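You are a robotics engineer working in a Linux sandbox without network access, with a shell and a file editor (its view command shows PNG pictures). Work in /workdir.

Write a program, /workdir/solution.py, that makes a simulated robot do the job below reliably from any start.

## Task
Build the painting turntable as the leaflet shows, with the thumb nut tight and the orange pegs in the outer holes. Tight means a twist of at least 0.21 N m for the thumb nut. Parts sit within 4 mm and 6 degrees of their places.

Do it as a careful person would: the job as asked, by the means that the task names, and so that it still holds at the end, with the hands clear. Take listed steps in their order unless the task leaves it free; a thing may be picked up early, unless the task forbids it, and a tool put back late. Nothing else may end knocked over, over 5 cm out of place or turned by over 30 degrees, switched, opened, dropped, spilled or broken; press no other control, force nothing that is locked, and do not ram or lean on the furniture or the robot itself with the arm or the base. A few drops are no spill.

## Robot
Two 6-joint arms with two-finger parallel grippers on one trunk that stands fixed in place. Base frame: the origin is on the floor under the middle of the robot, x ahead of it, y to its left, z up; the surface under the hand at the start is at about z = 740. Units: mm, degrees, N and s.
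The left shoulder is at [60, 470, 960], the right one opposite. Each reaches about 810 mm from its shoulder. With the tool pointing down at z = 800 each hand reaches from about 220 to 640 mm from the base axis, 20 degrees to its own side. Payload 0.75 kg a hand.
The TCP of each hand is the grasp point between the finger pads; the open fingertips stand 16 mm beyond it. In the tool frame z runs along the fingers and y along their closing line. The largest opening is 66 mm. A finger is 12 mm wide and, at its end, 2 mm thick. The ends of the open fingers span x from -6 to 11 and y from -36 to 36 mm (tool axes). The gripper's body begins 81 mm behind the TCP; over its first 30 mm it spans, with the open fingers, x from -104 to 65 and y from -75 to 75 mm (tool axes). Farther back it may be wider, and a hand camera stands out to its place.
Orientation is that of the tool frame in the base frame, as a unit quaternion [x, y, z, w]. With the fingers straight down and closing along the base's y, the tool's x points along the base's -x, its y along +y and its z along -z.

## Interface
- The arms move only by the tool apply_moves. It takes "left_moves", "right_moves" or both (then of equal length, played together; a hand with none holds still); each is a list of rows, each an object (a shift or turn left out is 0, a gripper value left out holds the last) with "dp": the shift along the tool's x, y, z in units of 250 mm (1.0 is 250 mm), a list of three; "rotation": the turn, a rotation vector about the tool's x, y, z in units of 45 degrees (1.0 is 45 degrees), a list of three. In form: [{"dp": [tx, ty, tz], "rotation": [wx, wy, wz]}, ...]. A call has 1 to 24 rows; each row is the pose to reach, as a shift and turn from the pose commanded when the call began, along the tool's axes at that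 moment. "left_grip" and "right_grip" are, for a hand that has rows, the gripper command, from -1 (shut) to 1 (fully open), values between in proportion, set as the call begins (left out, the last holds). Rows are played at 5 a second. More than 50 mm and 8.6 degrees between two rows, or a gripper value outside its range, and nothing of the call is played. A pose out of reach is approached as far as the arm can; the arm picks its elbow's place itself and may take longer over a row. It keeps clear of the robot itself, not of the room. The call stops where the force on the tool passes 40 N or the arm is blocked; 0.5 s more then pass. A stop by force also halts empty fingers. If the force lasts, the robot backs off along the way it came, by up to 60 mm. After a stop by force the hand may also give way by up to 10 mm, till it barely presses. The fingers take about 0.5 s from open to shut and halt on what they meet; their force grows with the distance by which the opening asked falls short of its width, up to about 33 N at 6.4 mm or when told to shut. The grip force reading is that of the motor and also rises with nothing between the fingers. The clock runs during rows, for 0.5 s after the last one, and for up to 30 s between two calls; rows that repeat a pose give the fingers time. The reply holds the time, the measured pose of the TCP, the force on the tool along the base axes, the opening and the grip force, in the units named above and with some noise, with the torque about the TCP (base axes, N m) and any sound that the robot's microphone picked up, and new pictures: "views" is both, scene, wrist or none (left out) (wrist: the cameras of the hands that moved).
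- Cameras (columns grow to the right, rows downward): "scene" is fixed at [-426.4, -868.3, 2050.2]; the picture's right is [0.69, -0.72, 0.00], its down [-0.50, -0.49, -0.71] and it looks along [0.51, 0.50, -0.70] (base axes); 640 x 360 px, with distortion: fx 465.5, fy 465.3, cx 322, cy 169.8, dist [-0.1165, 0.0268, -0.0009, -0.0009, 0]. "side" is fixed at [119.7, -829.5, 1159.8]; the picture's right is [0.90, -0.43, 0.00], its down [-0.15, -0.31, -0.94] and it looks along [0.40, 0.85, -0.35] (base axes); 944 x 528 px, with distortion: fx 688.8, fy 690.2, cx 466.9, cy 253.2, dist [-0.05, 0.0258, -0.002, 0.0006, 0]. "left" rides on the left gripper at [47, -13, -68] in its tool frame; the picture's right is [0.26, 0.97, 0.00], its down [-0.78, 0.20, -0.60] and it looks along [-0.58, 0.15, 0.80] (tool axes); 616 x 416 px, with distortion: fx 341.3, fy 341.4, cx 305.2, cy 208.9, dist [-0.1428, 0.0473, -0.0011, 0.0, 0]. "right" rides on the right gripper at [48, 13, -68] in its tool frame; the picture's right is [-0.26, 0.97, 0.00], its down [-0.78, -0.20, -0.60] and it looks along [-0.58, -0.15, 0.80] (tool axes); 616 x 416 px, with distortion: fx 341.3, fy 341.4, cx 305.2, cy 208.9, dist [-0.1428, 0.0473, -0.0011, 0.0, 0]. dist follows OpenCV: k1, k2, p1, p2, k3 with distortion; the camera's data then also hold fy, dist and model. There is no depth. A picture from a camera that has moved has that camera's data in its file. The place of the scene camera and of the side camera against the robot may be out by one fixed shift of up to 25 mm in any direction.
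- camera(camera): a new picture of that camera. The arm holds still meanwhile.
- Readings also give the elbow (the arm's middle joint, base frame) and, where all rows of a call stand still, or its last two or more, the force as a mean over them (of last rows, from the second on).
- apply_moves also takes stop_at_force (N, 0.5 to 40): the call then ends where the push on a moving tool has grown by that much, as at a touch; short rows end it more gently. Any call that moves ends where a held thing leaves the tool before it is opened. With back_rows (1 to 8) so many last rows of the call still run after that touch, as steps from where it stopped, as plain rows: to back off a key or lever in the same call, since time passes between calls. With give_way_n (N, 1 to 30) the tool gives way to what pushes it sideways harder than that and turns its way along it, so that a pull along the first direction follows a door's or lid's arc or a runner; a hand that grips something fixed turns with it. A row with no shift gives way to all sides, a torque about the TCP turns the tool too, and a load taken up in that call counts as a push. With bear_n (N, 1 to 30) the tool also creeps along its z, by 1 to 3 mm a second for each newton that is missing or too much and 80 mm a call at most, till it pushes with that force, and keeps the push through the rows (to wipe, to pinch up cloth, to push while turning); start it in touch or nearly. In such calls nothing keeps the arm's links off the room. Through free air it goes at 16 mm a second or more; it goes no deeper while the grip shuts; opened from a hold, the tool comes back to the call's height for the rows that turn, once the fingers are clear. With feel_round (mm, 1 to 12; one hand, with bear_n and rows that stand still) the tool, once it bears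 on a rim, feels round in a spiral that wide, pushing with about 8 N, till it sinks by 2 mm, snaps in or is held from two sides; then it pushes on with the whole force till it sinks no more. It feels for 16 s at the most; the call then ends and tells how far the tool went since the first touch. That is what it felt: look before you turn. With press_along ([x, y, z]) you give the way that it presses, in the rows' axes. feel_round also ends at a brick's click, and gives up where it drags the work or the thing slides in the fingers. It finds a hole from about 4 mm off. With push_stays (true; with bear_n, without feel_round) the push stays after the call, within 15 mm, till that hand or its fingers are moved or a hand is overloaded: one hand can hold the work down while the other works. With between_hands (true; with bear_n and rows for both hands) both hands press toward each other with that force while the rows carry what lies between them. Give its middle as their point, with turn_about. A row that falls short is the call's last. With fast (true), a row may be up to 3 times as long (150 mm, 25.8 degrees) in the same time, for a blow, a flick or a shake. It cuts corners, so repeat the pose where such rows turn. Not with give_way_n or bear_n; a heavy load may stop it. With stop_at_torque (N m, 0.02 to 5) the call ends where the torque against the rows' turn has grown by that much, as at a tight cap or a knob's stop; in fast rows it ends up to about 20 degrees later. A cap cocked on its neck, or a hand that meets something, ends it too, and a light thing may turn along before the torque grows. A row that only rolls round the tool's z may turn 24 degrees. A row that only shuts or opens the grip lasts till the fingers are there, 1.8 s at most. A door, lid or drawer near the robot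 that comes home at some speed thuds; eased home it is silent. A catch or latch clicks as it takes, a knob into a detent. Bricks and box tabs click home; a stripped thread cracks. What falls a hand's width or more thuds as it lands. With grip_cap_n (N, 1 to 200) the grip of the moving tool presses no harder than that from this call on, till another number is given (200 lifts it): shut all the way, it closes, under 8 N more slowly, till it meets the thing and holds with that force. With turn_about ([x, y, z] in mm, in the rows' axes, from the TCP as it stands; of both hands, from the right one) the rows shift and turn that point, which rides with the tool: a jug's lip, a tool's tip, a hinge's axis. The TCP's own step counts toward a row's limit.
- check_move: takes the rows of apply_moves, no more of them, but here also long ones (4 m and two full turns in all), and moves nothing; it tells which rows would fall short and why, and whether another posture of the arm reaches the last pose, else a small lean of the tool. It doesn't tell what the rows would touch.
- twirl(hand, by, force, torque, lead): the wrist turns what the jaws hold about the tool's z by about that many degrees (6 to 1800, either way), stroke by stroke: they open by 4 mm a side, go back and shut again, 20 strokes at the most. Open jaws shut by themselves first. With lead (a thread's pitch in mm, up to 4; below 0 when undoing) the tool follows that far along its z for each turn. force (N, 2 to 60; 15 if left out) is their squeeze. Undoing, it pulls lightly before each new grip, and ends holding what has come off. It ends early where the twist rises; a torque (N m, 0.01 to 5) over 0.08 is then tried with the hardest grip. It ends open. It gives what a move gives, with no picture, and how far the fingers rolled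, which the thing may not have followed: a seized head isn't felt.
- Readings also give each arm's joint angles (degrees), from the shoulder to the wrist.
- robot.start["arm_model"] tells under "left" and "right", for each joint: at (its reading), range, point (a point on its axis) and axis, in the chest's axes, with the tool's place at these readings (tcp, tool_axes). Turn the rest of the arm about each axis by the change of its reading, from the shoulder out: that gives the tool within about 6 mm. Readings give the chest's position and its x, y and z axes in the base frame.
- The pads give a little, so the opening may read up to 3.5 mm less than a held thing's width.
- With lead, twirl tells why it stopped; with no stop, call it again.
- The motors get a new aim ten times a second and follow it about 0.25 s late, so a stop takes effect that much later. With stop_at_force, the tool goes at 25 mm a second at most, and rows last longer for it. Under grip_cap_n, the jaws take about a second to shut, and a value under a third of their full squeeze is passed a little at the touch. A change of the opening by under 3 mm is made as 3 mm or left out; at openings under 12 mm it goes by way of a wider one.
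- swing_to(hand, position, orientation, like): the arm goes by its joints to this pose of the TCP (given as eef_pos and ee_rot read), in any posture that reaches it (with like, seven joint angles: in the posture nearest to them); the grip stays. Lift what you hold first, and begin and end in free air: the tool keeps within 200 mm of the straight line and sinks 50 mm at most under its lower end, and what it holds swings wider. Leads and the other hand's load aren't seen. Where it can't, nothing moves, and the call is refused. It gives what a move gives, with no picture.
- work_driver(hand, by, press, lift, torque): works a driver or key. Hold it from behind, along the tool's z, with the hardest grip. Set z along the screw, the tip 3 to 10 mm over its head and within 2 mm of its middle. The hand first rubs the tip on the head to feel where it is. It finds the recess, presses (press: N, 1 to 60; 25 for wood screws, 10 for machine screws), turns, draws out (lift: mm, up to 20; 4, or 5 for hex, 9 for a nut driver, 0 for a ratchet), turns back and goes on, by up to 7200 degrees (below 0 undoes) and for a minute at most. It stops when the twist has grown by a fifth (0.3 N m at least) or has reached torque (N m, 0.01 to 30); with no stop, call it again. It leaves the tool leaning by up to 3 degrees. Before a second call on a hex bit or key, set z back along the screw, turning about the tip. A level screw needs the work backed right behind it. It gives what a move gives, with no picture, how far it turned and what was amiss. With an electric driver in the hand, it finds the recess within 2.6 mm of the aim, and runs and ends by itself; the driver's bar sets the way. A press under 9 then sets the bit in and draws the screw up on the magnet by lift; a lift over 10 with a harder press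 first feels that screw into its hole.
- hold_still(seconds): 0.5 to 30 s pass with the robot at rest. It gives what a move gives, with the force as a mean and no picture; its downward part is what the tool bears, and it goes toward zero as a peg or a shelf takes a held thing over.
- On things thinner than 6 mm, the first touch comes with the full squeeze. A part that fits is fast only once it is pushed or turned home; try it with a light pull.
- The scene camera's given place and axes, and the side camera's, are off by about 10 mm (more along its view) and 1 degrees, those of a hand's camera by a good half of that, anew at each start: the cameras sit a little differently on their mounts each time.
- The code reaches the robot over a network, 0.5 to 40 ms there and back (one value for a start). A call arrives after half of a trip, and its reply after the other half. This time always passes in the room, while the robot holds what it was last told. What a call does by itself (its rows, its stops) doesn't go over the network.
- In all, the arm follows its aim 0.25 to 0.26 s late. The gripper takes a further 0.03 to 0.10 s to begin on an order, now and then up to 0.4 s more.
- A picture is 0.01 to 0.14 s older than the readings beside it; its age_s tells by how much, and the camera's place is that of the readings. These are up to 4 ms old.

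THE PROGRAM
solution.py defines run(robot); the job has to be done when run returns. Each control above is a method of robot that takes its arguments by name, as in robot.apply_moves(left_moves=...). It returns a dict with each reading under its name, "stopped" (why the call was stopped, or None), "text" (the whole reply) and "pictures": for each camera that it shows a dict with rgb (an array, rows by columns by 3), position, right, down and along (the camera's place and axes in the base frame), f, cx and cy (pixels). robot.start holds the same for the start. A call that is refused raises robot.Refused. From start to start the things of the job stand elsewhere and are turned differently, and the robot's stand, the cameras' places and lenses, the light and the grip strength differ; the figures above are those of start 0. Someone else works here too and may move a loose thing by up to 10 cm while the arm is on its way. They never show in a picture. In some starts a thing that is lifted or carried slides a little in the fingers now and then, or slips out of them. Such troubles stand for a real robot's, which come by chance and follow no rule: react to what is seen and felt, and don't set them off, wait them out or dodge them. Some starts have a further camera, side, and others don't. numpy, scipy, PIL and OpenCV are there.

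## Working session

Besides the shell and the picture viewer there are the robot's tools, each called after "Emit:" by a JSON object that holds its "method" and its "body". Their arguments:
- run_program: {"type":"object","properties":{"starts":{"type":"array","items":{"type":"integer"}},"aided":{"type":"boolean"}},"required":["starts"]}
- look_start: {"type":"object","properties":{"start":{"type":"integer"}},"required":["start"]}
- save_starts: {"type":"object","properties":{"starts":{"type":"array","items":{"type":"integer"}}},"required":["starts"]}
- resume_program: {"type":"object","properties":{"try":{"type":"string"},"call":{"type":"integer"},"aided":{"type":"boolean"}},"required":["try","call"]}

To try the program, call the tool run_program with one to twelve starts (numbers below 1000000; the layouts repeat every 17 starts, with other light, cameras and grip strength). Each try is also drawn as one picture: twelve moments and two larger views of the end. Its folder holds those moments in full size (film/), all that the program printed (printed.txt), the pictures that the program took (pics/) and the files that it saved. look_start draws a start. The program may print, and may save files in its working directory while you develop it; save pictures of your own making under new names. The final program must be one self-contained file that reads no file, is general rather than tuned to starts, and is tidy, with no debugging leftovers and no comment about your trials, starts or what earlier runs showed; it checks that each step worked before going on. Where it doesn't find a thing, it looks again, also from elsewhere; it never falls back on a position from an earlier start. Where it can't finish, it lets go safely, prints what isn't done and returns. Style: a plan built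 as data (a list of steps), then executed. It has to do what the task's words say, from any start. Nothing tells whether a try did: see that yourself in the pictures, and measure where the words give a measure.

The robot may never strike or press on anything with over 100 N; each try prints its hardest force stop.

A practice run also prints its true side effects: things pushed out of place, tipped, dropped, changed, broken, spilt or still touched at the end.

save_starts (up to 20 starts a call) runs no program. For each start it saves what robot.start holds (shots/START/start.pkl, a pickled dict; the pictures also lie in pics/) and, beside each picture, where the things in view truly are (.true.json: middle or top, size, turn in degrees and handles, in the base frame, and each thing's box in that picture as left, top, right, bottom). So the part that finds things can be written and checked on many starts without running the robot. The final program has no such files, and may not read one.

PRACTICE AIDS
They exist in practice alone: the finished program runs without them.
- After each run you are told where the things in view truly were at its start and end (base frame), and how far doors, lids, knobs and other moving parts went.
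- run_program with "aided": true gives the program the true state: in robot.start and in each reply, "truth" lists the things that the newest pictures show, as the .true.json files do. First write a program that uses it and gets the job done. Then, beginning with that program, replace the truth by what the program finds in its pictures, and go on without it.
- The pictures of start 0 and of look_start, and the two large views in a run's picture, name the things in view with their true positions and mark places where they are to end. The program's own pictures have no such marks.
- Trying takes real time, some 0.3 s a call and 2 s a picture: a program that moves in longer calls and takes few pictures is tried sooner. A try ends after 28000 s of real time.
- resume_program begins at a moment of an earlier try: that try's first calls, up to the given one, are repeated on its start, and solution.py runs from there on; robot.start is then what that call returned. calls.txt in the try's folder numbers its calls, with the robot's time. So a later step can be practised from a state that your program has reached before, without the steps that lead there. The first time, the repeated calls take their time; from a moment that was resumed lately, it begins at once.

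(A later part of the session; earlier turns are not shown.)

```bash
cd /workdir && cat src/e_calibration.py src/f_finding.py
```

```text
# ---------------------------------------------------------------- calibration

def carried(pose):
    """Takes a small step in a frame at this pose to the same step in the outer axes."""
    turned = pose[:3, :3]
    lever = np.radians(np.cross(at(pose), turned.T).T)
    return np.block([[turned, lever], [np.zeros((3, 3)), turned]])


class Calibration:
    """Finds each joint's offset and each camera's mount from the fingers and the base."""

    JOINT_DOUBT = [1.2, 1.0, 1.0, 2.5, 2.5, 2.5]
    MOUNT_DOUBT = [7.0, 7.0, 7.0, 0.8, 0.8, 0.8]
    BASE_DOUBT = [60.0, 60.0, 2.0, 6.0]
    STRAY = np.array([0.35, 0.35, 0.35, 0.06, 0.06, 0.06])

    def __init__(self, arms):
        self.arms = arms
        self.given = [arm.mount.copy() for arm in arms]
        self.values = np.zeros(12 * len(arms))
        self.doubts = np.tile(self.JOINT_DOUBT + self.MOUNT_DOUBT, len(arms))
        self.places = []
        self.sightings = {}

    def new_place(self, pose):
        """The base stands somewhere else from now on."""
        self.places.append(shift(*pose[:2, 3], TABLE + BASE_HEIGHT) @ turn('z', yaw_of(pose)))
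        self.values = np.r_[self.values, np.zeros(4)]
        self.doubts = np.r_[self.doubts, self.BASE_DOUBT]

    def base(self, place=-1, values=None):
        values = (self.values if values is None else values)[12 * len(self.arms):].reshape(-1, 4)
        return shift(*values[place, :3]) @ self.places[place] @ turn('z', values[place, 3])

    def note(self, key, picture, place, fit, stray):
        """Keeps where the camera was against the base (or the fingers: place None)."""
        to_camera = carried(inv(picture.pose) @ fit.pose)
        spread_ = to_camera @ inv(fit.certainty + 1e-3 * np.eye(6)) @ to_camera.T
        weight = np.linalg.cholesky(inv(spread_ + np.diag(stray ** 2))).T
        self.sightings[key] = (self.arms.index(picture.arm), picture.joints, place,
                               inv(picture.pose) @ fit.pose, weight)

    def see_fingers(self, pictures):
        arm = pictures[0].arm
        for picture in pictures:
            picture.place(hide_fingers=False)
            picture.pose = arm.mount.copy()
        pose = np.eye(4)
        if arm.side not in self.sightings:
            shape, first = fingertips_shape(pictures[0].width), pictures[:1]
            for half, fineness in ((21.0, 1.5), (3.0, 0.5)):
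                steps = grid(x=(half, fineness), y=(half, fineness))
                depths = [shift(z=z) @ pose for z in spread(half, 2 * fineness)]
                pose, _ = seek(shape, depths, first, steps, fineness, pivot=np.eye(4))
        views = [(picture, fingertips_shape(picture.width)) for picture in pictures]
        fit = refine(views, pose, [3, 3, 3, 1, 0.5, 1.5], pivot=pose, reach=1.5)
        if fit.match > 0.5:
            self.note(arm.side, pictures[0], None, fit, np.array([0.1, 0.1, 0.1, 0.05, 0.05, 0.05]))
            self.solve()
        for picture in pictures:
            picture.place()
        return fit.match > 0.5

    def see_base(self, picture, swing):
        """Fits the base, which may seem to be out by this many degrees."""
        picture.place()
        pose = self.base()
        while swing > 0.5:
            fineness = max(swing / 12, 0.2)
            steps = grid(rx=(swing, fineness), ry=(swing, fineness))
            middle = shift(*at(pose))
            depths = [between(middle, shift(*at(picture.pose)), share) @ inv(middle) @ pose @ turn('z', yaw)
                      for share in spread(swing / 250, 0.02) for yaw in spread(swing / 2, 2.0)]
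            pose, _ = seek(BASE, depths, [picture], steps, 5 * fineness, pivot=picture.pose)
            doubt = [10, 10, 10, swing / 2, swing / 2, swing / 2]
            pose = refine([(picture, BASE)], pose, doubt, pivot=pose, reach=10 * fineness).pose
            swing /= 4
        fit = refine([(picture, BASE)], pose, [5, 5, 5, 2, 2, 2], pivot=pose, reach=2.5)
        self.sightings.pop(tuple(picture.joints), None)
        if fit.good(0.6, 0.25):
            self.note(tuple(picture.joints), picture, len(self.places) - 1, fit, self.STRAY)
            self.solve()
        return fit

    def agrees(self, picture):
        misses = dict(zip(self.sightings, self.misses(self.values)))
        return norm(misses.get(tuple(picture.joints), np.inf)) < 6.5

    def see_white(self, pictures):
        points = put(self.base(), cuboid(spread(75, 30), spread(75, 30), [0]))
        colours = [sample(picture.rgb, picture.project(points[picture.in_view(points)])[None])[0]
                   for picture in pictures if picture.in_view(points).any()]
        colours = np.vstack(colours).astype(float)
        colours = colours[colours.max(1) <= np.percentile(colours.max(1), 40)]
        pictures[0].arm.white = colours.mean(0) * 1.05

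    def misses(self, values):
        result = []
        for index, joints, place, seen, weight in self.sightings.values():
            own = values[12 * index:12 * index + 12]
            camera = self.given[index] @ motion(own[6:])
            if place is not None:
                tool = self.arms[index].chain(joints + own[:6])[-1]
                camera = inv(self.base(place, values)) @ tool @ camera
            result.append(weight @ step_of(seen @ camera))
        return np.array(result)

    def solve(self):
        for _ in range(2):
            misses = self.misses(self.values)
            slopes = np.stack([(self.misses(self.values + 0.01 * nudge) - misses) / 0.01
                               for nudge in np.eye(len(self.values))], 2)
            change = np.zeros(len(self.values))
            for tolerance in (1e6, 100, 30, 10, 4, 4):
                trust = 1 / (1 + np.square(misses + slopes @ change).mean(1) / tolerance)
                normal = np.einsum('n,nij,nik->jk', trust, slopes, slopes) + np.diag(self.doubts ** -2)
                pull = np.einsum('n,nij,ni->j', trust, slopes, misses) + self.values / self.doubts ** 2
                change = -np.linalg.solve(normal, pull)
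            self.values = self.values + change
        for arm, given, own in zip(self.arms, self.given, np.split(self.values, [12, 24])):
            arm.offsets, arm.mount = own[:6], given @ motion(own[6:])


# ---------------------------------------------------------------- the parts

def turns(period, step):
    return [turn('z', angle) for angle in np.arange(0, period, step)]


@dataclass(eq=False)
class Kind:
    """How parts of one kind are found and held."""
    shape: Shape
    count: int
    side: str          # the arm on whose side they lie
    top: float         # the height at which their colour shows from above
    patch: tuple       # the length and width of that patch
    stances: list      # the ways in which one may rest on the table under the patch
    alike: list = ()   # the turns after which it is the same
    width: float = 0   # between the fingers
    spots: list = ()   # where the fingertips may come down to, facing along y
    feet: tuple = ((0, 0, 0),)   # the points that must enter its seat


AS_IS = [np.eye(4)]
ROUND = turns(360, 15)
FLIPPED = shift(z=ARM_HEIGHT) @ turn('x', 180)
PEG_LYING = shift(z=8.9) @ turn('y', 98.5) @ shift(z=-PEG_HEIGHT / 2)

STRIPS = Kind(STRIP, 1, 'right', STRIP_HEIGHT, (190, 40), AS_IS)
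CROSS_ARMS = Kind(CROSS_ARM, 2, 'right', ARM_HEIGHT, (170, 22), AS_IS + [FLIPPED],
                  turns(360, 180), 22, [side @ shift(-34, 0, 2.5) for side in AS_IS + [FLIPPED]])
HUBS = Kind(HUB, 1, 'right', HUB_BODY, (58, 58), turns(90, 10),
            turns(360, 90), 58, [yaw @ shift(z=10) for yaw in turns(90, 15)])
BEARINGS = Kind(BEARING, 1, 'right', 9, (25, 25), AS_IS, ROUND, 30, [shift(z=1.5)])
NUTS = Kind(NUT, 1, 'right', NUT_HEIGHT, (31, 31), turns(30, 10), turns(360, 30), 31, [shift(-2.4, 0, 4)])
PEGS = Kind(PEG, 4, 'right', 20, (18, 18),
            AS_IS + [shift(z=7)] + [yaw @ PEG_LYING for yaw in turns(360, 20)],
            ROUND, 13, [shift(z=PEG_COLLAR + 4.5)])
PANELS = Kind(PANEL, 4, 'left', 8 + PANEL_HEIGHT, (188, 5), [shift(z=8)],
              turns(360, 180), 3, [shift(z=PANEL_HEIGHT - 22)], ((-92, 0, 0), (92, 0, 0)))
POSTS = Kind(POST, 4, 'left', POST_HEIGHT, (20, 20), turns(90, 10),
             turns(360, 90), 20, [shift(z=POST_HEIGHT - 25)])
KINDS = {kind.shape: kind for kind in (STRIPS, CROSS_ARMS, HUBS, BEARINGS, NUTS, PEGS, PANELS, POSTS)}
TURNING = (HUB, CROSS_ARM, NUT, PEG)


@dataclass(eq=False)
class Thing:
    shape: Shape
    pose: np.ndarray
    fitted: bool = False

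    @property
    def kind(self):
        return KINDS[self.shape]

    @property
    def middle(self):
        return put(self.pose, (self.shape.skin.min(0) + self.shape.skin.max(0)) / 2)


def joined(things):
    """Several things as one, in the axes of the first."""
    shape = Shape('joined')
    for thing in things:
        shape.join(thing.shape, inv(things[0].pose) @ thing.pose)
    return Thing(shape, things[0].pose)


class Bench:
    """What is known to stand on the table."""

    def __init__(self):
        self.base = Thing(BASE, shift(550, 0, TABLE + BASE_HEIGHT), fitted=True)
        self.things = [self.base, Thing(STAND, shift(z=TABLE))]

    def loose(self, shape):
        return [thing for thing in self.things if thing.shape is shape and not thing.fitted]

    def fitted(self, shape):
        return [thing for thing in self.things if thing.shape is shape and thing.fitted]

    def move_base(self, pose):
        change = pose @ inv(self.base.pose)
        for thing in self.things:
            if thing.fitted:
                thing.pose = change @ thing.pose

    def spin(self, degrees):
        """The hub has turned, with all that it carries."""
        change = self.base.pose @ turn('z', degrees) @ inv(self.base.pose)
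        for thing in self.turning():
            thing.pose = change @ thing.pose

    def turning(self):
        return [thing for shape in TURNING for thing in self.fitted(shape)]

    def standing(self):
        return [self.base] + self.fitted(POST)

    def solids(self, *without):
        """All that can hide a thing from a camera."""
        return np.vstack([NO_SOLIDS] + [thing.shape.solids_at(thing.pose) for thing in self.things
                                        if thing not in without and thing.shape not in (RACK, STAND)])

    def clearance(self, shape, pose, without=(), further=()):
        """How near a shape at this pose comes to the things on the table."""
        gap = FAR
        for thing in [*self.things, *further]:
            if thing not in without:
                relative = inv(thing.pose) @ pose
                gap = min(gap, thing.shape.gap_to(shape.points_at(relative)),
                          shape.gap_to(thing.shape.points_at(inv(relative))))
        return gap


# ---------------------------------------------------------------- finding things

CELL = 2.0
AREAS = {'right': ((200, 840), (-560, 170)), 'left': ((200, 860), (90, 560))}


def patch_filter(patch, yaw):
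    """Answers to a patch of this size and turn that stands out from its surroundings."""
    offsets = np.arange(-(patch[0] // 4) - 6, patch[0] // 4 + 7) * CELL
    x, y, _ = np.abs(put(turn('z', -yaw), cuboid(offsets, offsets, [0]))).T
    outside = np.hypot(x, y) - patch[0] / 2
    if patch[0] != patch[1]:
        outside = np.maximum(x - patch[0] / 2, y - patch[1] / 2)
    inner, rim = outside <= 0, (outside > 2) & (outside < 10)
    return np.float32(inner / inner.sum() - rim / rim.sum()).reshape(len(offsets), -1)


def candidates(kind, pictures, known):
    """The likeliest places of a kind, from its colour as seen from above."""
    xs, ys = [np.arange(*span, CELL) for span in AREAS[kind.side]]
    points = np.dstack(np.meshgrid(xs, ys, [TABLE + kind.top], indexing='ij'))
    total, weight = 0.0, 0.05
    for picture in pictures:
        unexplained = np.ones_like(picture.free)
        for thing in known:
            if thing.shape.colour == kind.shape.colour and thing.shape is not kind.shape:
                cover(unexplained, picture.project(thing.shape.points_at(thing.pose)))
        pixels = picture.project(points)
        sharpness = (300 / norm(points - at(picture.pose), axis=2)) ** 4
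        sharpness *= sample(cv2.erode(unexplained, np.ones((5, 5))), pixels)
        total = total + sharpness * sample(picture.colour(kind.shape.colour), pixels)
        weight = weight + sharpness * sample(picture.free, pixels)
    plan = np.float32(total / weight)
    yaws = [0] if kind.patch[0] == kind.patch[1] else np.arange(0, 180, min(4, kind.patch[1] / 2))
    best, best_yaw = np.full(plan.shape, -1.0), np.zeros(plan.shape)
    for yaw in yaws:
        answer = cv2.filter2D(plan, -1, patch_filter(kind.patch, yaw))
        best_yaw[answer > best] = yaw
        best = np.maximum(best, answer)
    for _ in range(kind.count + 4):
        cell = np.unravel_index(best.argmax(), best.shape)
        if best[cell] < 0.1:
            return
        place = shift(*points[cell][:2], TABLE) @ turn('z', best_yaw[cell])
        local = np.abs(put(inv(place), points))
        best[(local[..., 0] < kind.patch[0] / 2 + 8) & (local[..., 1] < kind.patch[1] / 2 + 8)] = -1
        yield place


def best_views(shape, pose, pictures, others, count=4):
    def worth(picture):
        sight = Sight(picture, shape, pose, others)
        return sight.weights.sum() / max(sight.whole, 1) * picture.scale(at(pose))
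    return sorted(pictures, key=worth, reverse=True)[:count]


RESTING = [3, 3, 1, 0.01, 0.01, 5]


def examine(shape, stances, pictures, others, half, swing=4.0, doubt=RESTING):
    """The best fit of a resting thing within half mm and swing degrees of one of the stances."""
    def steps(pose, half, swing, fineness):
        if shape in (BEARING, PEG) and abs(pose[2, 2]) > 0.9:
            swing = 0.0
        return grid(x=(half, fineness), y=(half, fineness), rz=(swing, 100 / shape.size * fineness))

    pictures = best_views(shape, stances[0], pictures, others)
    rough = sorted((seek(shape, [pose], pictures, steps(pose, half, swing, 2.0), 2.0, others)
                    for pose in stances), key=lambda found: -found[1])
    fits = []
    for pose, score in rough[:3]:
        if score > 0.8 * rough[0][1] or not fits:
            pose, _ = seek(shape, [pose], pictures, steps(pose, 3, 500 / shape.size, 1.0), 1.0, others)
            fits.append(refine([(picture, shape) for picture in pictures], pose, doubt, others, reach=1.5))
    return max(fits, key=lambda fit: (fit.match + 0.3 * fit.tint) * min(1, fit.seen / 0.4))


def find(kind, pictures, bench):
    """Adds the missing parts of a kind to the bench; returns places that may hide more."""
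    doubtful = []
    for place in candidates(kind, pictures, bench.things):
        known = [thing for thing in bench.things if thing.shape is kind.shape]
        if len(known) == kind.count:
            break
        spot = at(place) + UP * (kind.top - 2)
        if any(thing.shape.gap_to(put(inv(thing.pose), [spot])) < 6 for thing in known):
            continue
        others = bench.solids()
        stances = [place @ stance for stance in kind.stances]
        stances = [pose for pose in stances if distance_to(others, Thing(kind.shape, pose).middle[None]) > 0]
        if stances:
            swing = 4.0 if kind.patch[0] != kind.patch[1] else 0.0
            fit = examine(kind.shape, stances, pictures, others, 8.0, swing)
            thing = Thing(kind.shape, fit.pose)
            note('  find', kind.shape.name, fit)  # dbg
            if fit.good(0.56, 0.3, 0.3) and all(norm(thing.middle - other.middle) > 14 for other in known):
                bench.things.append(thing)
            elif fit.tint > 0.3:
                doubtful.append((fit.match + 0.3 * fit.tint, spot))
    return [spot for _, spot in sorted(doubtful, key=lambda entry: -entry[0])]


def find_leaflet(pictures, bench):
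    middle = shift(165, 0, 6 - BASE_HEIGHT) @ bench.base.pose
    pictures = best_views(LEAFLET, middle, pictures, bench.solids(), 6)
    pose, _ = seek(LEAFLET, [shift(y=y) @ middle for y in spread(100, 50)], pictures,
                   grid(x=(48, 4), y=(28, 4), rz=(9, 1.5)), 4.0, bench.solids())
    return refine([(picture, LEAFLET) for picture in pictures], pose, [5, 5, 1, 0.01, 1, 3],
                  bench.solids(), reach=5.0)
```

```bash
cd /workdir && cat src/g_handling.py src/h_building.py
```

```text
# ---------------------------------------------------------------- handling things

PINCH = np.array([2.4, 0.0, 13.0])
TILTS = (0, 12, -12, 24, -24, 36, -36, 46, -46, 56, -56)
HOVER = 50.0
SURVEY = {'right': [(320, -40), (330, -260), (330, -470), (560, -480), (720, -440), (720, -240), (540, -260)],
          'left': [(680, 250), (700, 400), (560, 320), (430, 390), (430, 200)]}


def hold_at(spot, tilt):
    """The tool's pose in a part's axes, with its lowest corner at the spot's height."""
    rise = 2.8 * np.cos(np.radians(tilt)) + 5.0 * abs(np.sin(np.radians(tilt)))
    return spot @ shift(z=rise) @ turn('y', tilt) @ DOWN @ shift(*-PINCH)


def view_pose(arm, point, azimuth, slant, distance, roll):
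    """The tool's pose from which the camera looks at a point."""
    camera = (shift(*point) @ turn('z', -arm.sign * azimuth) @ turn('y', -slant) @ DOWN
              @ turn('z', 90 - arm.sign * roll) @ shift(z=-distance))
    return camera @ inv(arm.mount)


@dataclass
class Load:
    thing: Thing
    pose: np.ndarray   # in the tool's axes
    width: float       # the opening that was read when it was taken


@dataclass
class Grasp:
    cost: float
    tool: np.ndarray
    opening: float


class Hands:
    """Moves the arms clear of things, and takes and sets down parts."""

    def __init__(self, robot):
        self.robot = robot
        self.arms = {side: Arm(robot, side) for side in ('right', 'left')}
        self.bench = Bench()

    def other(self, arm):
        return self.arms['left' if arm.side == 'right' else 'right']

    # -- getting about

    def bodies(self, arm, pose):
        """The hand and its load at a pose."""
        loads = [Thing(arm.load.thing.shape, pose @ arm.load.pose)] if arm.load else []
        return [Thing(arm.hand, pose)] + loads

    def hiding(self, arm, *without):
        """All that can hide the given things from a camera while this arm is at work."""
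        held = [arm.load.thing] if arm.load else []
        bodies = self.bodies(arm, arm.pose)[:1 if set(held) & set(without) else 2]
        return np.vstack([self.bench.solids(*held, *without)] + [body.shape.solids_at(body.pose) for body in bodies])

    def room(self, arm, pose):
        """How near the hand and its load come to anything at this pose."""
        other, without = self.other(arm), (arm.load.thing,) if arm.load else ()
        further = self.bodies(other, other.pose)
        return min(min(self.bench.clearance(body.shape, body.pose, without, further),
                       put(body.pose, body.shape.skin)[:, 2].min() - TABLE) for body in self.bodies(arm, pose))

    def raised(self, arm, pose, height):
        """Joint angles above a pose, drawn toward the shoulder as far as the reach needs."""
        lowest = at(pose)[2] - 16
        if arm.load:
            lowest = min(lowest, put(pose @ arm.load.pose, arm.load.thing.shape.skin)[:, 2].min())
        pose = lifted(pose, max(0.0, height - lowest))
        inward = unit((arm.shoulder - at(pose)) * (1, 1, 0))
        for distance in range(0, 200, 8):
            joints = arm.joints_for(shift(*inward * distance) @ pose, slack=4.0)
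            if joints is not None:
                return joints
        return arm.joints_for(self.rest_pose(arm))

    def travel(self, arm, pose):
        """Goes to a pose by the lowest way that keeps well clear of everything."""
        goal = arm.joints_for(pose, slack=1.5)
        if goal is None:
            raise Trouble('a place is out of reach')
        enough = min(25.0, 0.85 * self.room(arm, arm.pose), 0.85 * self.room(arm, pose))
        best = -np.inf, None
        for height in (0, 800, 870, 900, 950):
            ends = [self.raised(arm, end, height) for end in (arm.pose, pose)]
            legs = [(arm.joints, ends[0], 20.0), (*ends, 42.0), (ends[1], goal, 20.0)]
            legs = [leg for leg in legs if np.abs(leg[1] - leg[0]).max() > 0.05] or legs[-1:]
            spare = min(self.room(arm, arm.pose_at(joints))
                        - (25.0 if norm(at(arm.pose_at(joints)) - at(pose)) > 60
                           and norm(at(arm.pose_at(joints)) - at(arm.pose)) > 60 and pace > 20 else enough)
                        for start, end, pace in legs for joints in arm.rows_to(start, end, 25.0))
            if spare > best[0]:
                best = spare, legs
            if spare >= 0:
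                break
        note('  travel', arm.side, height, round(best[0], 1), round(enough, 1))  # dbg
        if best[0] < -20:
            raise Trouble('there is no free way for the %s hand' % arm.side)
        arm.follow([leg[1] for leg in best[1]], [leg[2] for leg in best[1]])
        arm.free_height = at(pose)[2]

    def rest_pose(self, arm):
        point = np.array([250, arm.sign * 440, 1020])
        return shift(*point) @ turn('z', bearing_of(point - arm.shoulder)) @ DOWN

    def park(self, arm):
        if not arm.station and norm(at(arm.pose) - at(self.rest_pose(arm))) > 30:
            self.travel(arm, self.rest_pose(arm))

    def use(self, side):
        arm = self.arms[side]
        self.park(self.other(arm))
        return arm

    def stay(self, arm):
        """The hand remains where it is, as a thing that the other must keep clear of."""
        arm.station = Thing(arm.hand, arm.pose)
        self.bench.things.append(arm.station)

    def dismiss(self, arm):
        if arm.station:
            self.bench.things.remove(arm.station)
        arm.station = None

    def suits(self, arm, pose):
        return arm.joints_for(pose, slack=-2.0) is not None and self.room(arm, pose) > 20

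    def views_of(self, arm, point, distance):
        """Reachable poses from which to look at a point, each from another side."""
        radial = -arm.sign * bearing_of(point - arm.shoulder)
        for swing, least, roll in ((0, 0, 150), (50, 25, 60), (-50, 25, 150), (0, 35, 0), (110, 20, -90)):
            for slant in range(least, 61, 5):
                pose = view_pose(arm, point, radial + swing, slant, distance, roll)
                if self.suits(arm, pose):
                    yield pose
                    break

    def lookout(self, arm, tool, clear):
        """A pose a little back from a grasp, with a good view of it."""
        pose = lifted(tool, clear + 5) @ shift(z=-25)
        return pose if arm.joints_for(pose) is not None and self.room(arm, pose) > 10 else lifted(tool, HOVER)

    def look_from(self, arm, pose):
        self.travel(arm, pose)
        return arm.look()

    # -- choosing grasps

    def rate(self, arm, tool, width, without, rise=HOVER):
        """The cost of opening or shutting the fingers at this pose, and the best opening."""
        joints = [arm.joints_for(lifted(tool, height), slack=-2.0) for height in (0, rise)]
        if joints[0] is None or joints[1] is None or abs(tool[2, 1]) > 0.06:
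            return None
        if np.abs(joints[1] - joints[0]).max() > 40:
            return None
        strain = ((max(0, 56 - joints[1][2]) / 9) ** 2 + max(0, 40 - min(joints[0][4], joints[1][4])) / 6
                  + abs(joints[0][5]) / 400)
        best = None
        for spare in (22, 12):
            opening = min(round(width + spare), round(WIDEST))
            hand = hand_shape(opening)
            gap = min(self.bench.clearance(hand, lifted(tool, height), without) for height in (4, 20, rise))
            gap = min(gap, put(tool, hand.skin[hand.skin[:, 2] < -10])[:, 2].min() - TABLE)
            cost = strain + 25 / max(gap, 0.1) + 10 / spare
            if gap > 2.0 and (best is None or cost < best.cost):
                best = Grasp(cost, tool, opening)
            if gap > 8:
                break
        return best

    def cheapest(self, arm, tools, width, without, rise=HOVER):
        rated = [self.rate(arm, tool, width, without, rise) for tool in tools]
        return min(filter(None, rated), key=lambda grasp: grasp.cost, default=None)

    def choose_grasp(self, arm, thing, places, tilts=TILTS, rise=HOVER):
        """The best way to take a thing so that it can be let go at one of the places."""
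        kind, best = thing.kind, None
        for tilt in tilts:
            if best and abs(tilt) / 8 + 3 > best.cost:
                break
            for spot in kind.spots:
                hold = hold_at(spot, tilt)
                if (places[0] @ hold)[2, 2] > 0:
                    continue
                take = self.cheapest(arm, [thing.pose @ same @ hold for same in kind.alike],
                                     kind.width, (thing,))
                leave = take and self.cheapest(arm, [place @ hold for place in places], kind.width, (thing,), rise)
                if leave:
                    take.cost += leave.cost + abs(tilt) / 8
                    if best is None or take.cost < best.cost:
                        best = take
        return best

    # -- finding things

    def missing(self, side):
        return [kind for kind in KINDS.values() if kind.side == side
                and sum(thing.shape is kind.shape for thing in self.bench.things) < kind.count]

    def survey(self, arm):
        """Looks the arm's side of the table over until all its parts are known."""
        pictures = []
        for sweep in range(3):
            for x, y in SURVEY[arm.side]:
                views = list(self.views_of(arm, np.array([x, y, TABLE + 10]), 340))
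                if views:
                    pictures.append(self.look_from(arm, views[sweep % len(views)]))
            for _ in range(2):
                doubtful = [spot for kind in self.missing(arm.side) for spot in find(kind, pictures, self.bench)[:2]]
                if not self.missing(arm.side):
                    return
                for spot in doubtful:
                    for pose in list(self.views_of(arm, spot, 200))[sweep:sweep + 2]:
                        pictures.append(self.look_from(arm, pose))
            pictures = pictures[-10:]
        note('missing', [kind.shape.name for kind in self.missing(arm.side)])  # dbg

    def see_again(self, thing, pictures, half):
        """Measures a resting thing anew; False if it is not there."""
        others = self.bench.solids(thing)
        fit = examine(thing.shape, [thing.pose], pictures, others, half)
        note('  see', thing.shape.name, fit, 'moved', (at(fit.pose) - at(thing.pose)).round(1))  # dbg
        snap('see ' + thing.shape.name, pictures[-1], [(thing.shape, fit.pose)], others)  # dbg
        if fit.sure(0.15):
            thing.pose = fit.pose
        return fit.sure(0.15)

    def lose(self, thing):
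        """Forgets where a part was and gives up the present try."""
        self.bench.things.remove(thing)
        raise Trouble('the %s was not where it had been' % thing.shape.name)

    # -- taking and letting go

    def take(self, arm, thing, places, tilts=TILTS, rise=HOVER):
        """Takes a part in a way that lets it be brought to one of the places."""
        for _ in range(3):
            grasp = self.choose_grasp(arm, thing, places, tilts, rise)
            if grasp is None:
                raise Trouble('there is no way to take the %s' % thing.shape.name)
            hold, before = inv(thing.pose) @ grasp.tool, thing.pose
            note('  grasp', thing.shape.name, thing.pose, 'tool', grasp.tool, 'cost', grasp.cost, 'opening', grasp.opening)  # dbg
            clear = thing.shape.points_at(thing.pose)[:, 2].max() - put(grasp.tool, PINCH)[2] + 8
            arm.grip(grasp.opening + 20)
            pictures = [self.look_from(arm, self.lookout(arm, grasp.tool, clear))]
            if not self.see_again(thing, pictures, 10):
                self.lose(thing)
            if norm(at(thing.pose) - at(before)) < 8:
                break
        arm.settle(lifted(thing.pose @ hold, clear), 1.0)
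        if not self.see_again(thing, pictures + [arm.look()], 4):
            self.lose(thing)
        arm.grip(grasp.opening)
        arm.peck(thing.pose @ hold, clear - 8)
        error = step_of(inv(arm.pose) @ thing.pose @ hold)
        arm.grip(0)
        note('  shut', arm.width, arm.reply[arm.side + '_gripper_force'], 'error', error)  # dbg
        if not -4.5 < arm.width - thing.kind.width < 2.5 or arm.width < 0.8:
            self.let_go(arm, grasp.opening)
            self.lose(thing)
        arm.load = Load(thing, motion(error * (1, 0, 1, 0, 1, 0)) @ inv(hold), arm.width)
        self.rise(arm, 40)
        self.see_load(arm, [arm.look()])

    def rise(self, arm, height):
        """Goes straight up, as far as the arm reaches."""
        start = arm.pose
        arm.goal = arm.joints.copy()
        for number, step in enumerate(np.linspace(8, height, max(0, int(np.ceil((height - 8) / 18))) + 1)):
            if arm.joints_for(lifted(start, step), slack=1.5) is not None:
                arm.steer(lifted(start, step), 0.3 if number else 0.0)

    def see_load(self, arm, pictures):
        """Measures how the part sits between the fingers, where it may slide and swing."""
        load, shape, tool = arm.load, arm.load.thing.shape, pictures[0].tool
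        pivot, pose = tool @ shift(*PINCH), tool @ load.pose
        views, doubt = [(picture, shape) for picture in pictures], [1.5, 0.3, 1.0, 0.5, 2, 0.5]
        others = self.hiding(arm, load.thing) if pictures[1:] else NO_SOLIDS
        fit = refine(views, pose, doubt, others, pivot, 1.2)
        swung = [pivot @ turn('y', angle) @ inv(pivot) @ pose for angle in spread(18, 6)]
        found, _ = seek(shape, swung, pictures, grid(x=(6, 1), z=(8, 1), ry=(3, 1.5)), 1.0, others, pivot)
        slid = refine(views, found, doubt, others, pivot, 1.0)
        note('  load', shape.name, fit, 'change', step_of(inv(pivot) @ fit.pose @ inv(pose) @ pivot), 'or', slid.match, step_of(inv(pivot) @ slid.pose @ inv(pose) @ pivot).round(1), 'width', arm.width)  # dbg
        if slid.match > fit.match + 0.12 + 0.01 * lean_of(inv(pose) @ slid.pose):
            fit = slid
        snap('load ' + shape.name, pictures[-1], [(shape, fit.pose)], others)  # dbg
        if fit.sure(0.05):
            load.pose = inv(tool) @ fit.pose

    def let_go(self, arm, opening):
        """Opens the fingers and draws them straight up."""
        if arm.load:
            arm.load.thing.pose = arm.pose @ arm.load.pose
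        arm.load = None
        arm.grip(opening)
        self.rise(arm, 40)

    def best_place(self, arm, places, rise=HOVER):
        """Of these poses for the load, the one that the hand has most room for."""
        thing = arm.load.thing
        grasp = self.cheapest(arm, [place @ inv(arm.load.pose) for place in places], thing.kind.width, (thing,), rise)
        if grasp is None:
            raise Trouble('the %s cannot be brought to its place' % thing.shape.name)
        return grasp.tool @ arm.load.pose, grasp.opening

    def set_down(self, arm, places):
        place, opening = self.best_place(arm, places)
        tool, thing = place @ inv(arm.load.pose), arm.load.thing
        self.travel(arm, lifted(tool, 25))
        arm.settle(lifted(tool, 7), 1.2)
        arm.peck(lifted(tool, -2), 5)
        self.let_go(arm, opening)
        thing.pose = place
        self.see_again(thing, [arm.look()], 6)


# ---------------------------------------------------------------- getting ready

# Views of the base: azimuth, slant, distance and the camera's roll.
FAR_VIEWS = [(30, 40, 340, 0), (20, 58, 380, 30), (0, 45, 300, 0), (80, 30, 300, 150), (140, 15, 230, -90),
             (100, 45, 300, -90), (60, 45, 380, -90), (60, 15, 230, -90), (-20, 45, 380, 120)]
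NEAR_VIEWS = [(60, 20, 260, 0), (60, 5, 230, 150), (120, 30, 230, -90), (0, 30, 230, 60), (60, 10, 230, -90)]
WORK_X, WORK_YAW = 328.0, -7.0
LIFT = 9.0


class Preparer(Hands):
    """Calibrates the hands, finds the parts and brings the base into reach."""

    def __init__(self, robot):
        super().__init__(robot)
        self.calibration = Calibration(list(self.arms.values()))
        self.calibration.new_place(self.bench.base.pose)

    # -- calibrating

    def look_at_base(self, arm, views, swings):
        pictures, swings = [], list(swings)
        for view in views:
            pose = view_pose(arm, at(self.bench.base.pose), *view)
            if arm.joints_for(pose) is not None and self.room(arm, pose) > 20:
                pictures.append(self.look_from(arm, pose))
                if arm.side not in self.calibration.sightings:
                    arm.grip(30)
                    self.calibration.see_fingers([pictures[-1], arm.look()])
                    arm.grip(WIDEST)
                fit = self.calibration.see_base(pictures[-1], swings[0])
                note('  base', arm.side, view, fit)  # dbg
                if fit.good(0.6, 0.25) and swings[1:]:
                    swings.pop(0)
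                self.bench.move_base(self.calibration.base())
        for picture in pictures:
            if not self.calibration.agrees(picture):
                self.calibration.see_base(picture, 1.0)
        self.bench.move_base(self.calibration.base())
        note('calibrated', arm.side, self.bench.base.pose, arm.offsets, np.sqrt((self.calibration.misses(self.calibration.values) ** 2).mean(1)))  # dbg
        if sum(map(self.calibration.agrees, pictures)) < 3:
            raise Trouble('the %s camera does not find the base' % arm.side)
        return pictures

    def calibrate(self):
        pictures = []
        for side in self.arms:
            own = self.look_at_base(self.use(side), FAR_VIEWS, (14, 8, 6, 6, 4, 3))
            self.calibration.see_fingers(own)
            self.calibration.see_white(own)
            pictures += own
        for picture in pictures:
            picture.place()
        self.bench.move_base(self.calibration.base())
        self.bench.things.append(Thing(LEAFLET, find_leaflet(pictures, self.bench).pose))

    def find_parts(self):
        for side in ('left', 'right'):
            self.survey(self.use(side))
        panels = sorted(self.bench.loose(PANEL), key=lambda panel: at(panel.pose)[1])
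        middle = np.mean([at(panel.pose) for panel in panels], 0)
        self.bench.things.append(Thing(RACK, shift(*middle[:2], TABLE) @ turn('z', yaw_of(panels[0].pose))))
        for thing in self.bench.things: note('thing', thing.shape.name, thing.pose)  # dbg

    # -- moving the base

    def way_gap(self, thing, way):
        """How near a thing lies to the way that the base is slid along."""
        points = thing.shape.points_at(thing.pose) * (1, 1, 0)
        return min(BASE.gap_to(put(inv(pose), points) * (1, 1, 0) - UP) for pose in way)

    def plan_way(self):
        """Poses of the base from where it is to where both arms reach all of it."""
        start = self.bench.base.pose
        fixed = [thing for thing in self.bench.things if thing.shape in (RACK, PANEL, POST)]
        for y in range(45, -21, -5):
            goal = shift(WORK_X, y, at(start)[2]) @ turn('z', WORK_YAW)
            bend = shift(min(at(start)[0], WORK_X + 90), min(at(start)[1], y), at(start)[2])
            way = [between(a, b, share) for a, b in ((start, bend), (bend, goal))
                   for share in np.linspace(0, 1, int(norm(at(b) - at(a)) / 7) + 2)[1:]]
            if all(self.way_gap(thing, way[::-2]) > min(12, self.way_gap(thing, [start]) - 1) for thing in fixed):
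                break
        return way

    def free_places(self, arm, thing):
        """Poses for a thing, resting as it does, on a free spot near the arm."""
        drop = TABLE - put(thing.pose, thing.shape.skin)[:, 2].min()
        level = turn('z', -yaw_of(thing.pose)) @ shift(*-thing.middle[:2], drop) @ thing.pose
        spots = [shift(x, arm.sign * y) for x in range(270, 500, 25) for y in range(175, 480, 25)]
        around = block_shape('', (-45, 45), (-45, 45), (0, 30), 15.0)

        def worth(spot):
            gap = self.bench.clearance(around, lifted(spot, TABLE), (thing,))
            return gap - norm(at(spot)[:2] - (380, arm.sign * 250)) / 30
        spot = max(spots, key=worth)
        return [spot @ yaw @ level for yaw in ROUND]

    def move_aside(self, arm, thing, places):
        self.take(arm, thing, places)
        self.set_down(arm, places)

    def clear_way(self):
        way = self.plan_way()
        note('way', way[-1])  # dbg
        for thing in list(self.bench.things):
            if thing.shape in (BEARING, HUB, NUT, PEG, CROSS_ARM):
                if self.way_gap(thing, way) < min(18, self.way_gap(thing, [self.bench.base.pose]) - 2):
                    arm = self.use('right')
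                    self.move_aside(arm, thing, self.free_places(arm, thing))

    def draw_base(self):
        """Takes the base by its pin, bears most of its weight and slides it nearer."""
        arm, base, way = self.use('right'), self.bench.base, self.plan_way()
        start, width = base.pose, 10
        best = np.inf, None
        for tilt, yaw in itertools.product(range(12, 58, 4), range(-15, 90, 8)):
            hold, cost = turn('z', yaw) @ hold_at(shift(z=5), -tilt), tilt / 8
            for pose in [start] + way[::-6]:
                grasp = cost < best[0] and self.rate(arm, pose @ hold, width, (base,))
                cost = max(cost, tilt / 8 + grasp.cost) if grasp else np.inf
            best = min(best, (cost, hold), key=lambda entry: entry[0])
        hold = best[1]
        if hold is None:
            raise Trouble('the pin of the base is out of reach')
        note('hold', start @ hold)  # dbg
        arm.grip(width + 24)
        self.travel(arm, lifted(start @ hold, HOVER))
        arm.settle(lifted(start @ hold, PIN_HEIGHT), 1.0)
        arm.peck(start @ hold, PIN_HEIGHT - 8)
        arm.grip(0)
        note('  shut', arm.width)  # dbg
        taken, pin = arm.pose, put(inv(arm.pose), at(start) + UP * 10)
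        pull = unit(at(way[-1]) - at(start)) * 2.5
        for share in (0.5, 1.0):
            arm.steer(taken, force=share * (pull + UP * LIFT))
        for pose in way + way[-1:] * 3:
            for _ in range(6):
                here = put(arm.pose, pin) * (1, 1, 0)
                lag = at(pose) * (1, 1, 0) - here
                twist = wrap(yaw_of(pose) - yaw_of(arm.pose @ inv(taken) @ start))
                note('    drag', here, lag, twist, (arm.command - arm.joints).round(1), arm.force, arm.width, put(arm.pose, pin)[2])  # dbg
                arm.tug(shift(*here + 0.6 * lag) @ turn('z', 0.4 * twist) @ shift(*-here) @ arm.pose)
                if norm(lag) < 14:
                    break
            else:
                raise Trouble('the base does not slide')
        arm.relax()
        yaw = yaw_of(arm.pose @ inv(taken) @ start)
        self.bench.move_base(shift(*put(arm.pose, pin)[:2], at(start)[2]) @ turn('z', yaw))
        note('dragged', base.pose)  # dbg
        self.let_go(arm, width + 24)

    def measure_base(self):
        self.calibration.new_place(self.bench.base.pose)
        for side, swings in (('right', (14, 3, 2)), ('left', (4, 2))):
            arm = self.use(side)
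            arm.grip(WIDEST)
            self.look_at_base(arm, NEAR_VIEWS, swings)
```

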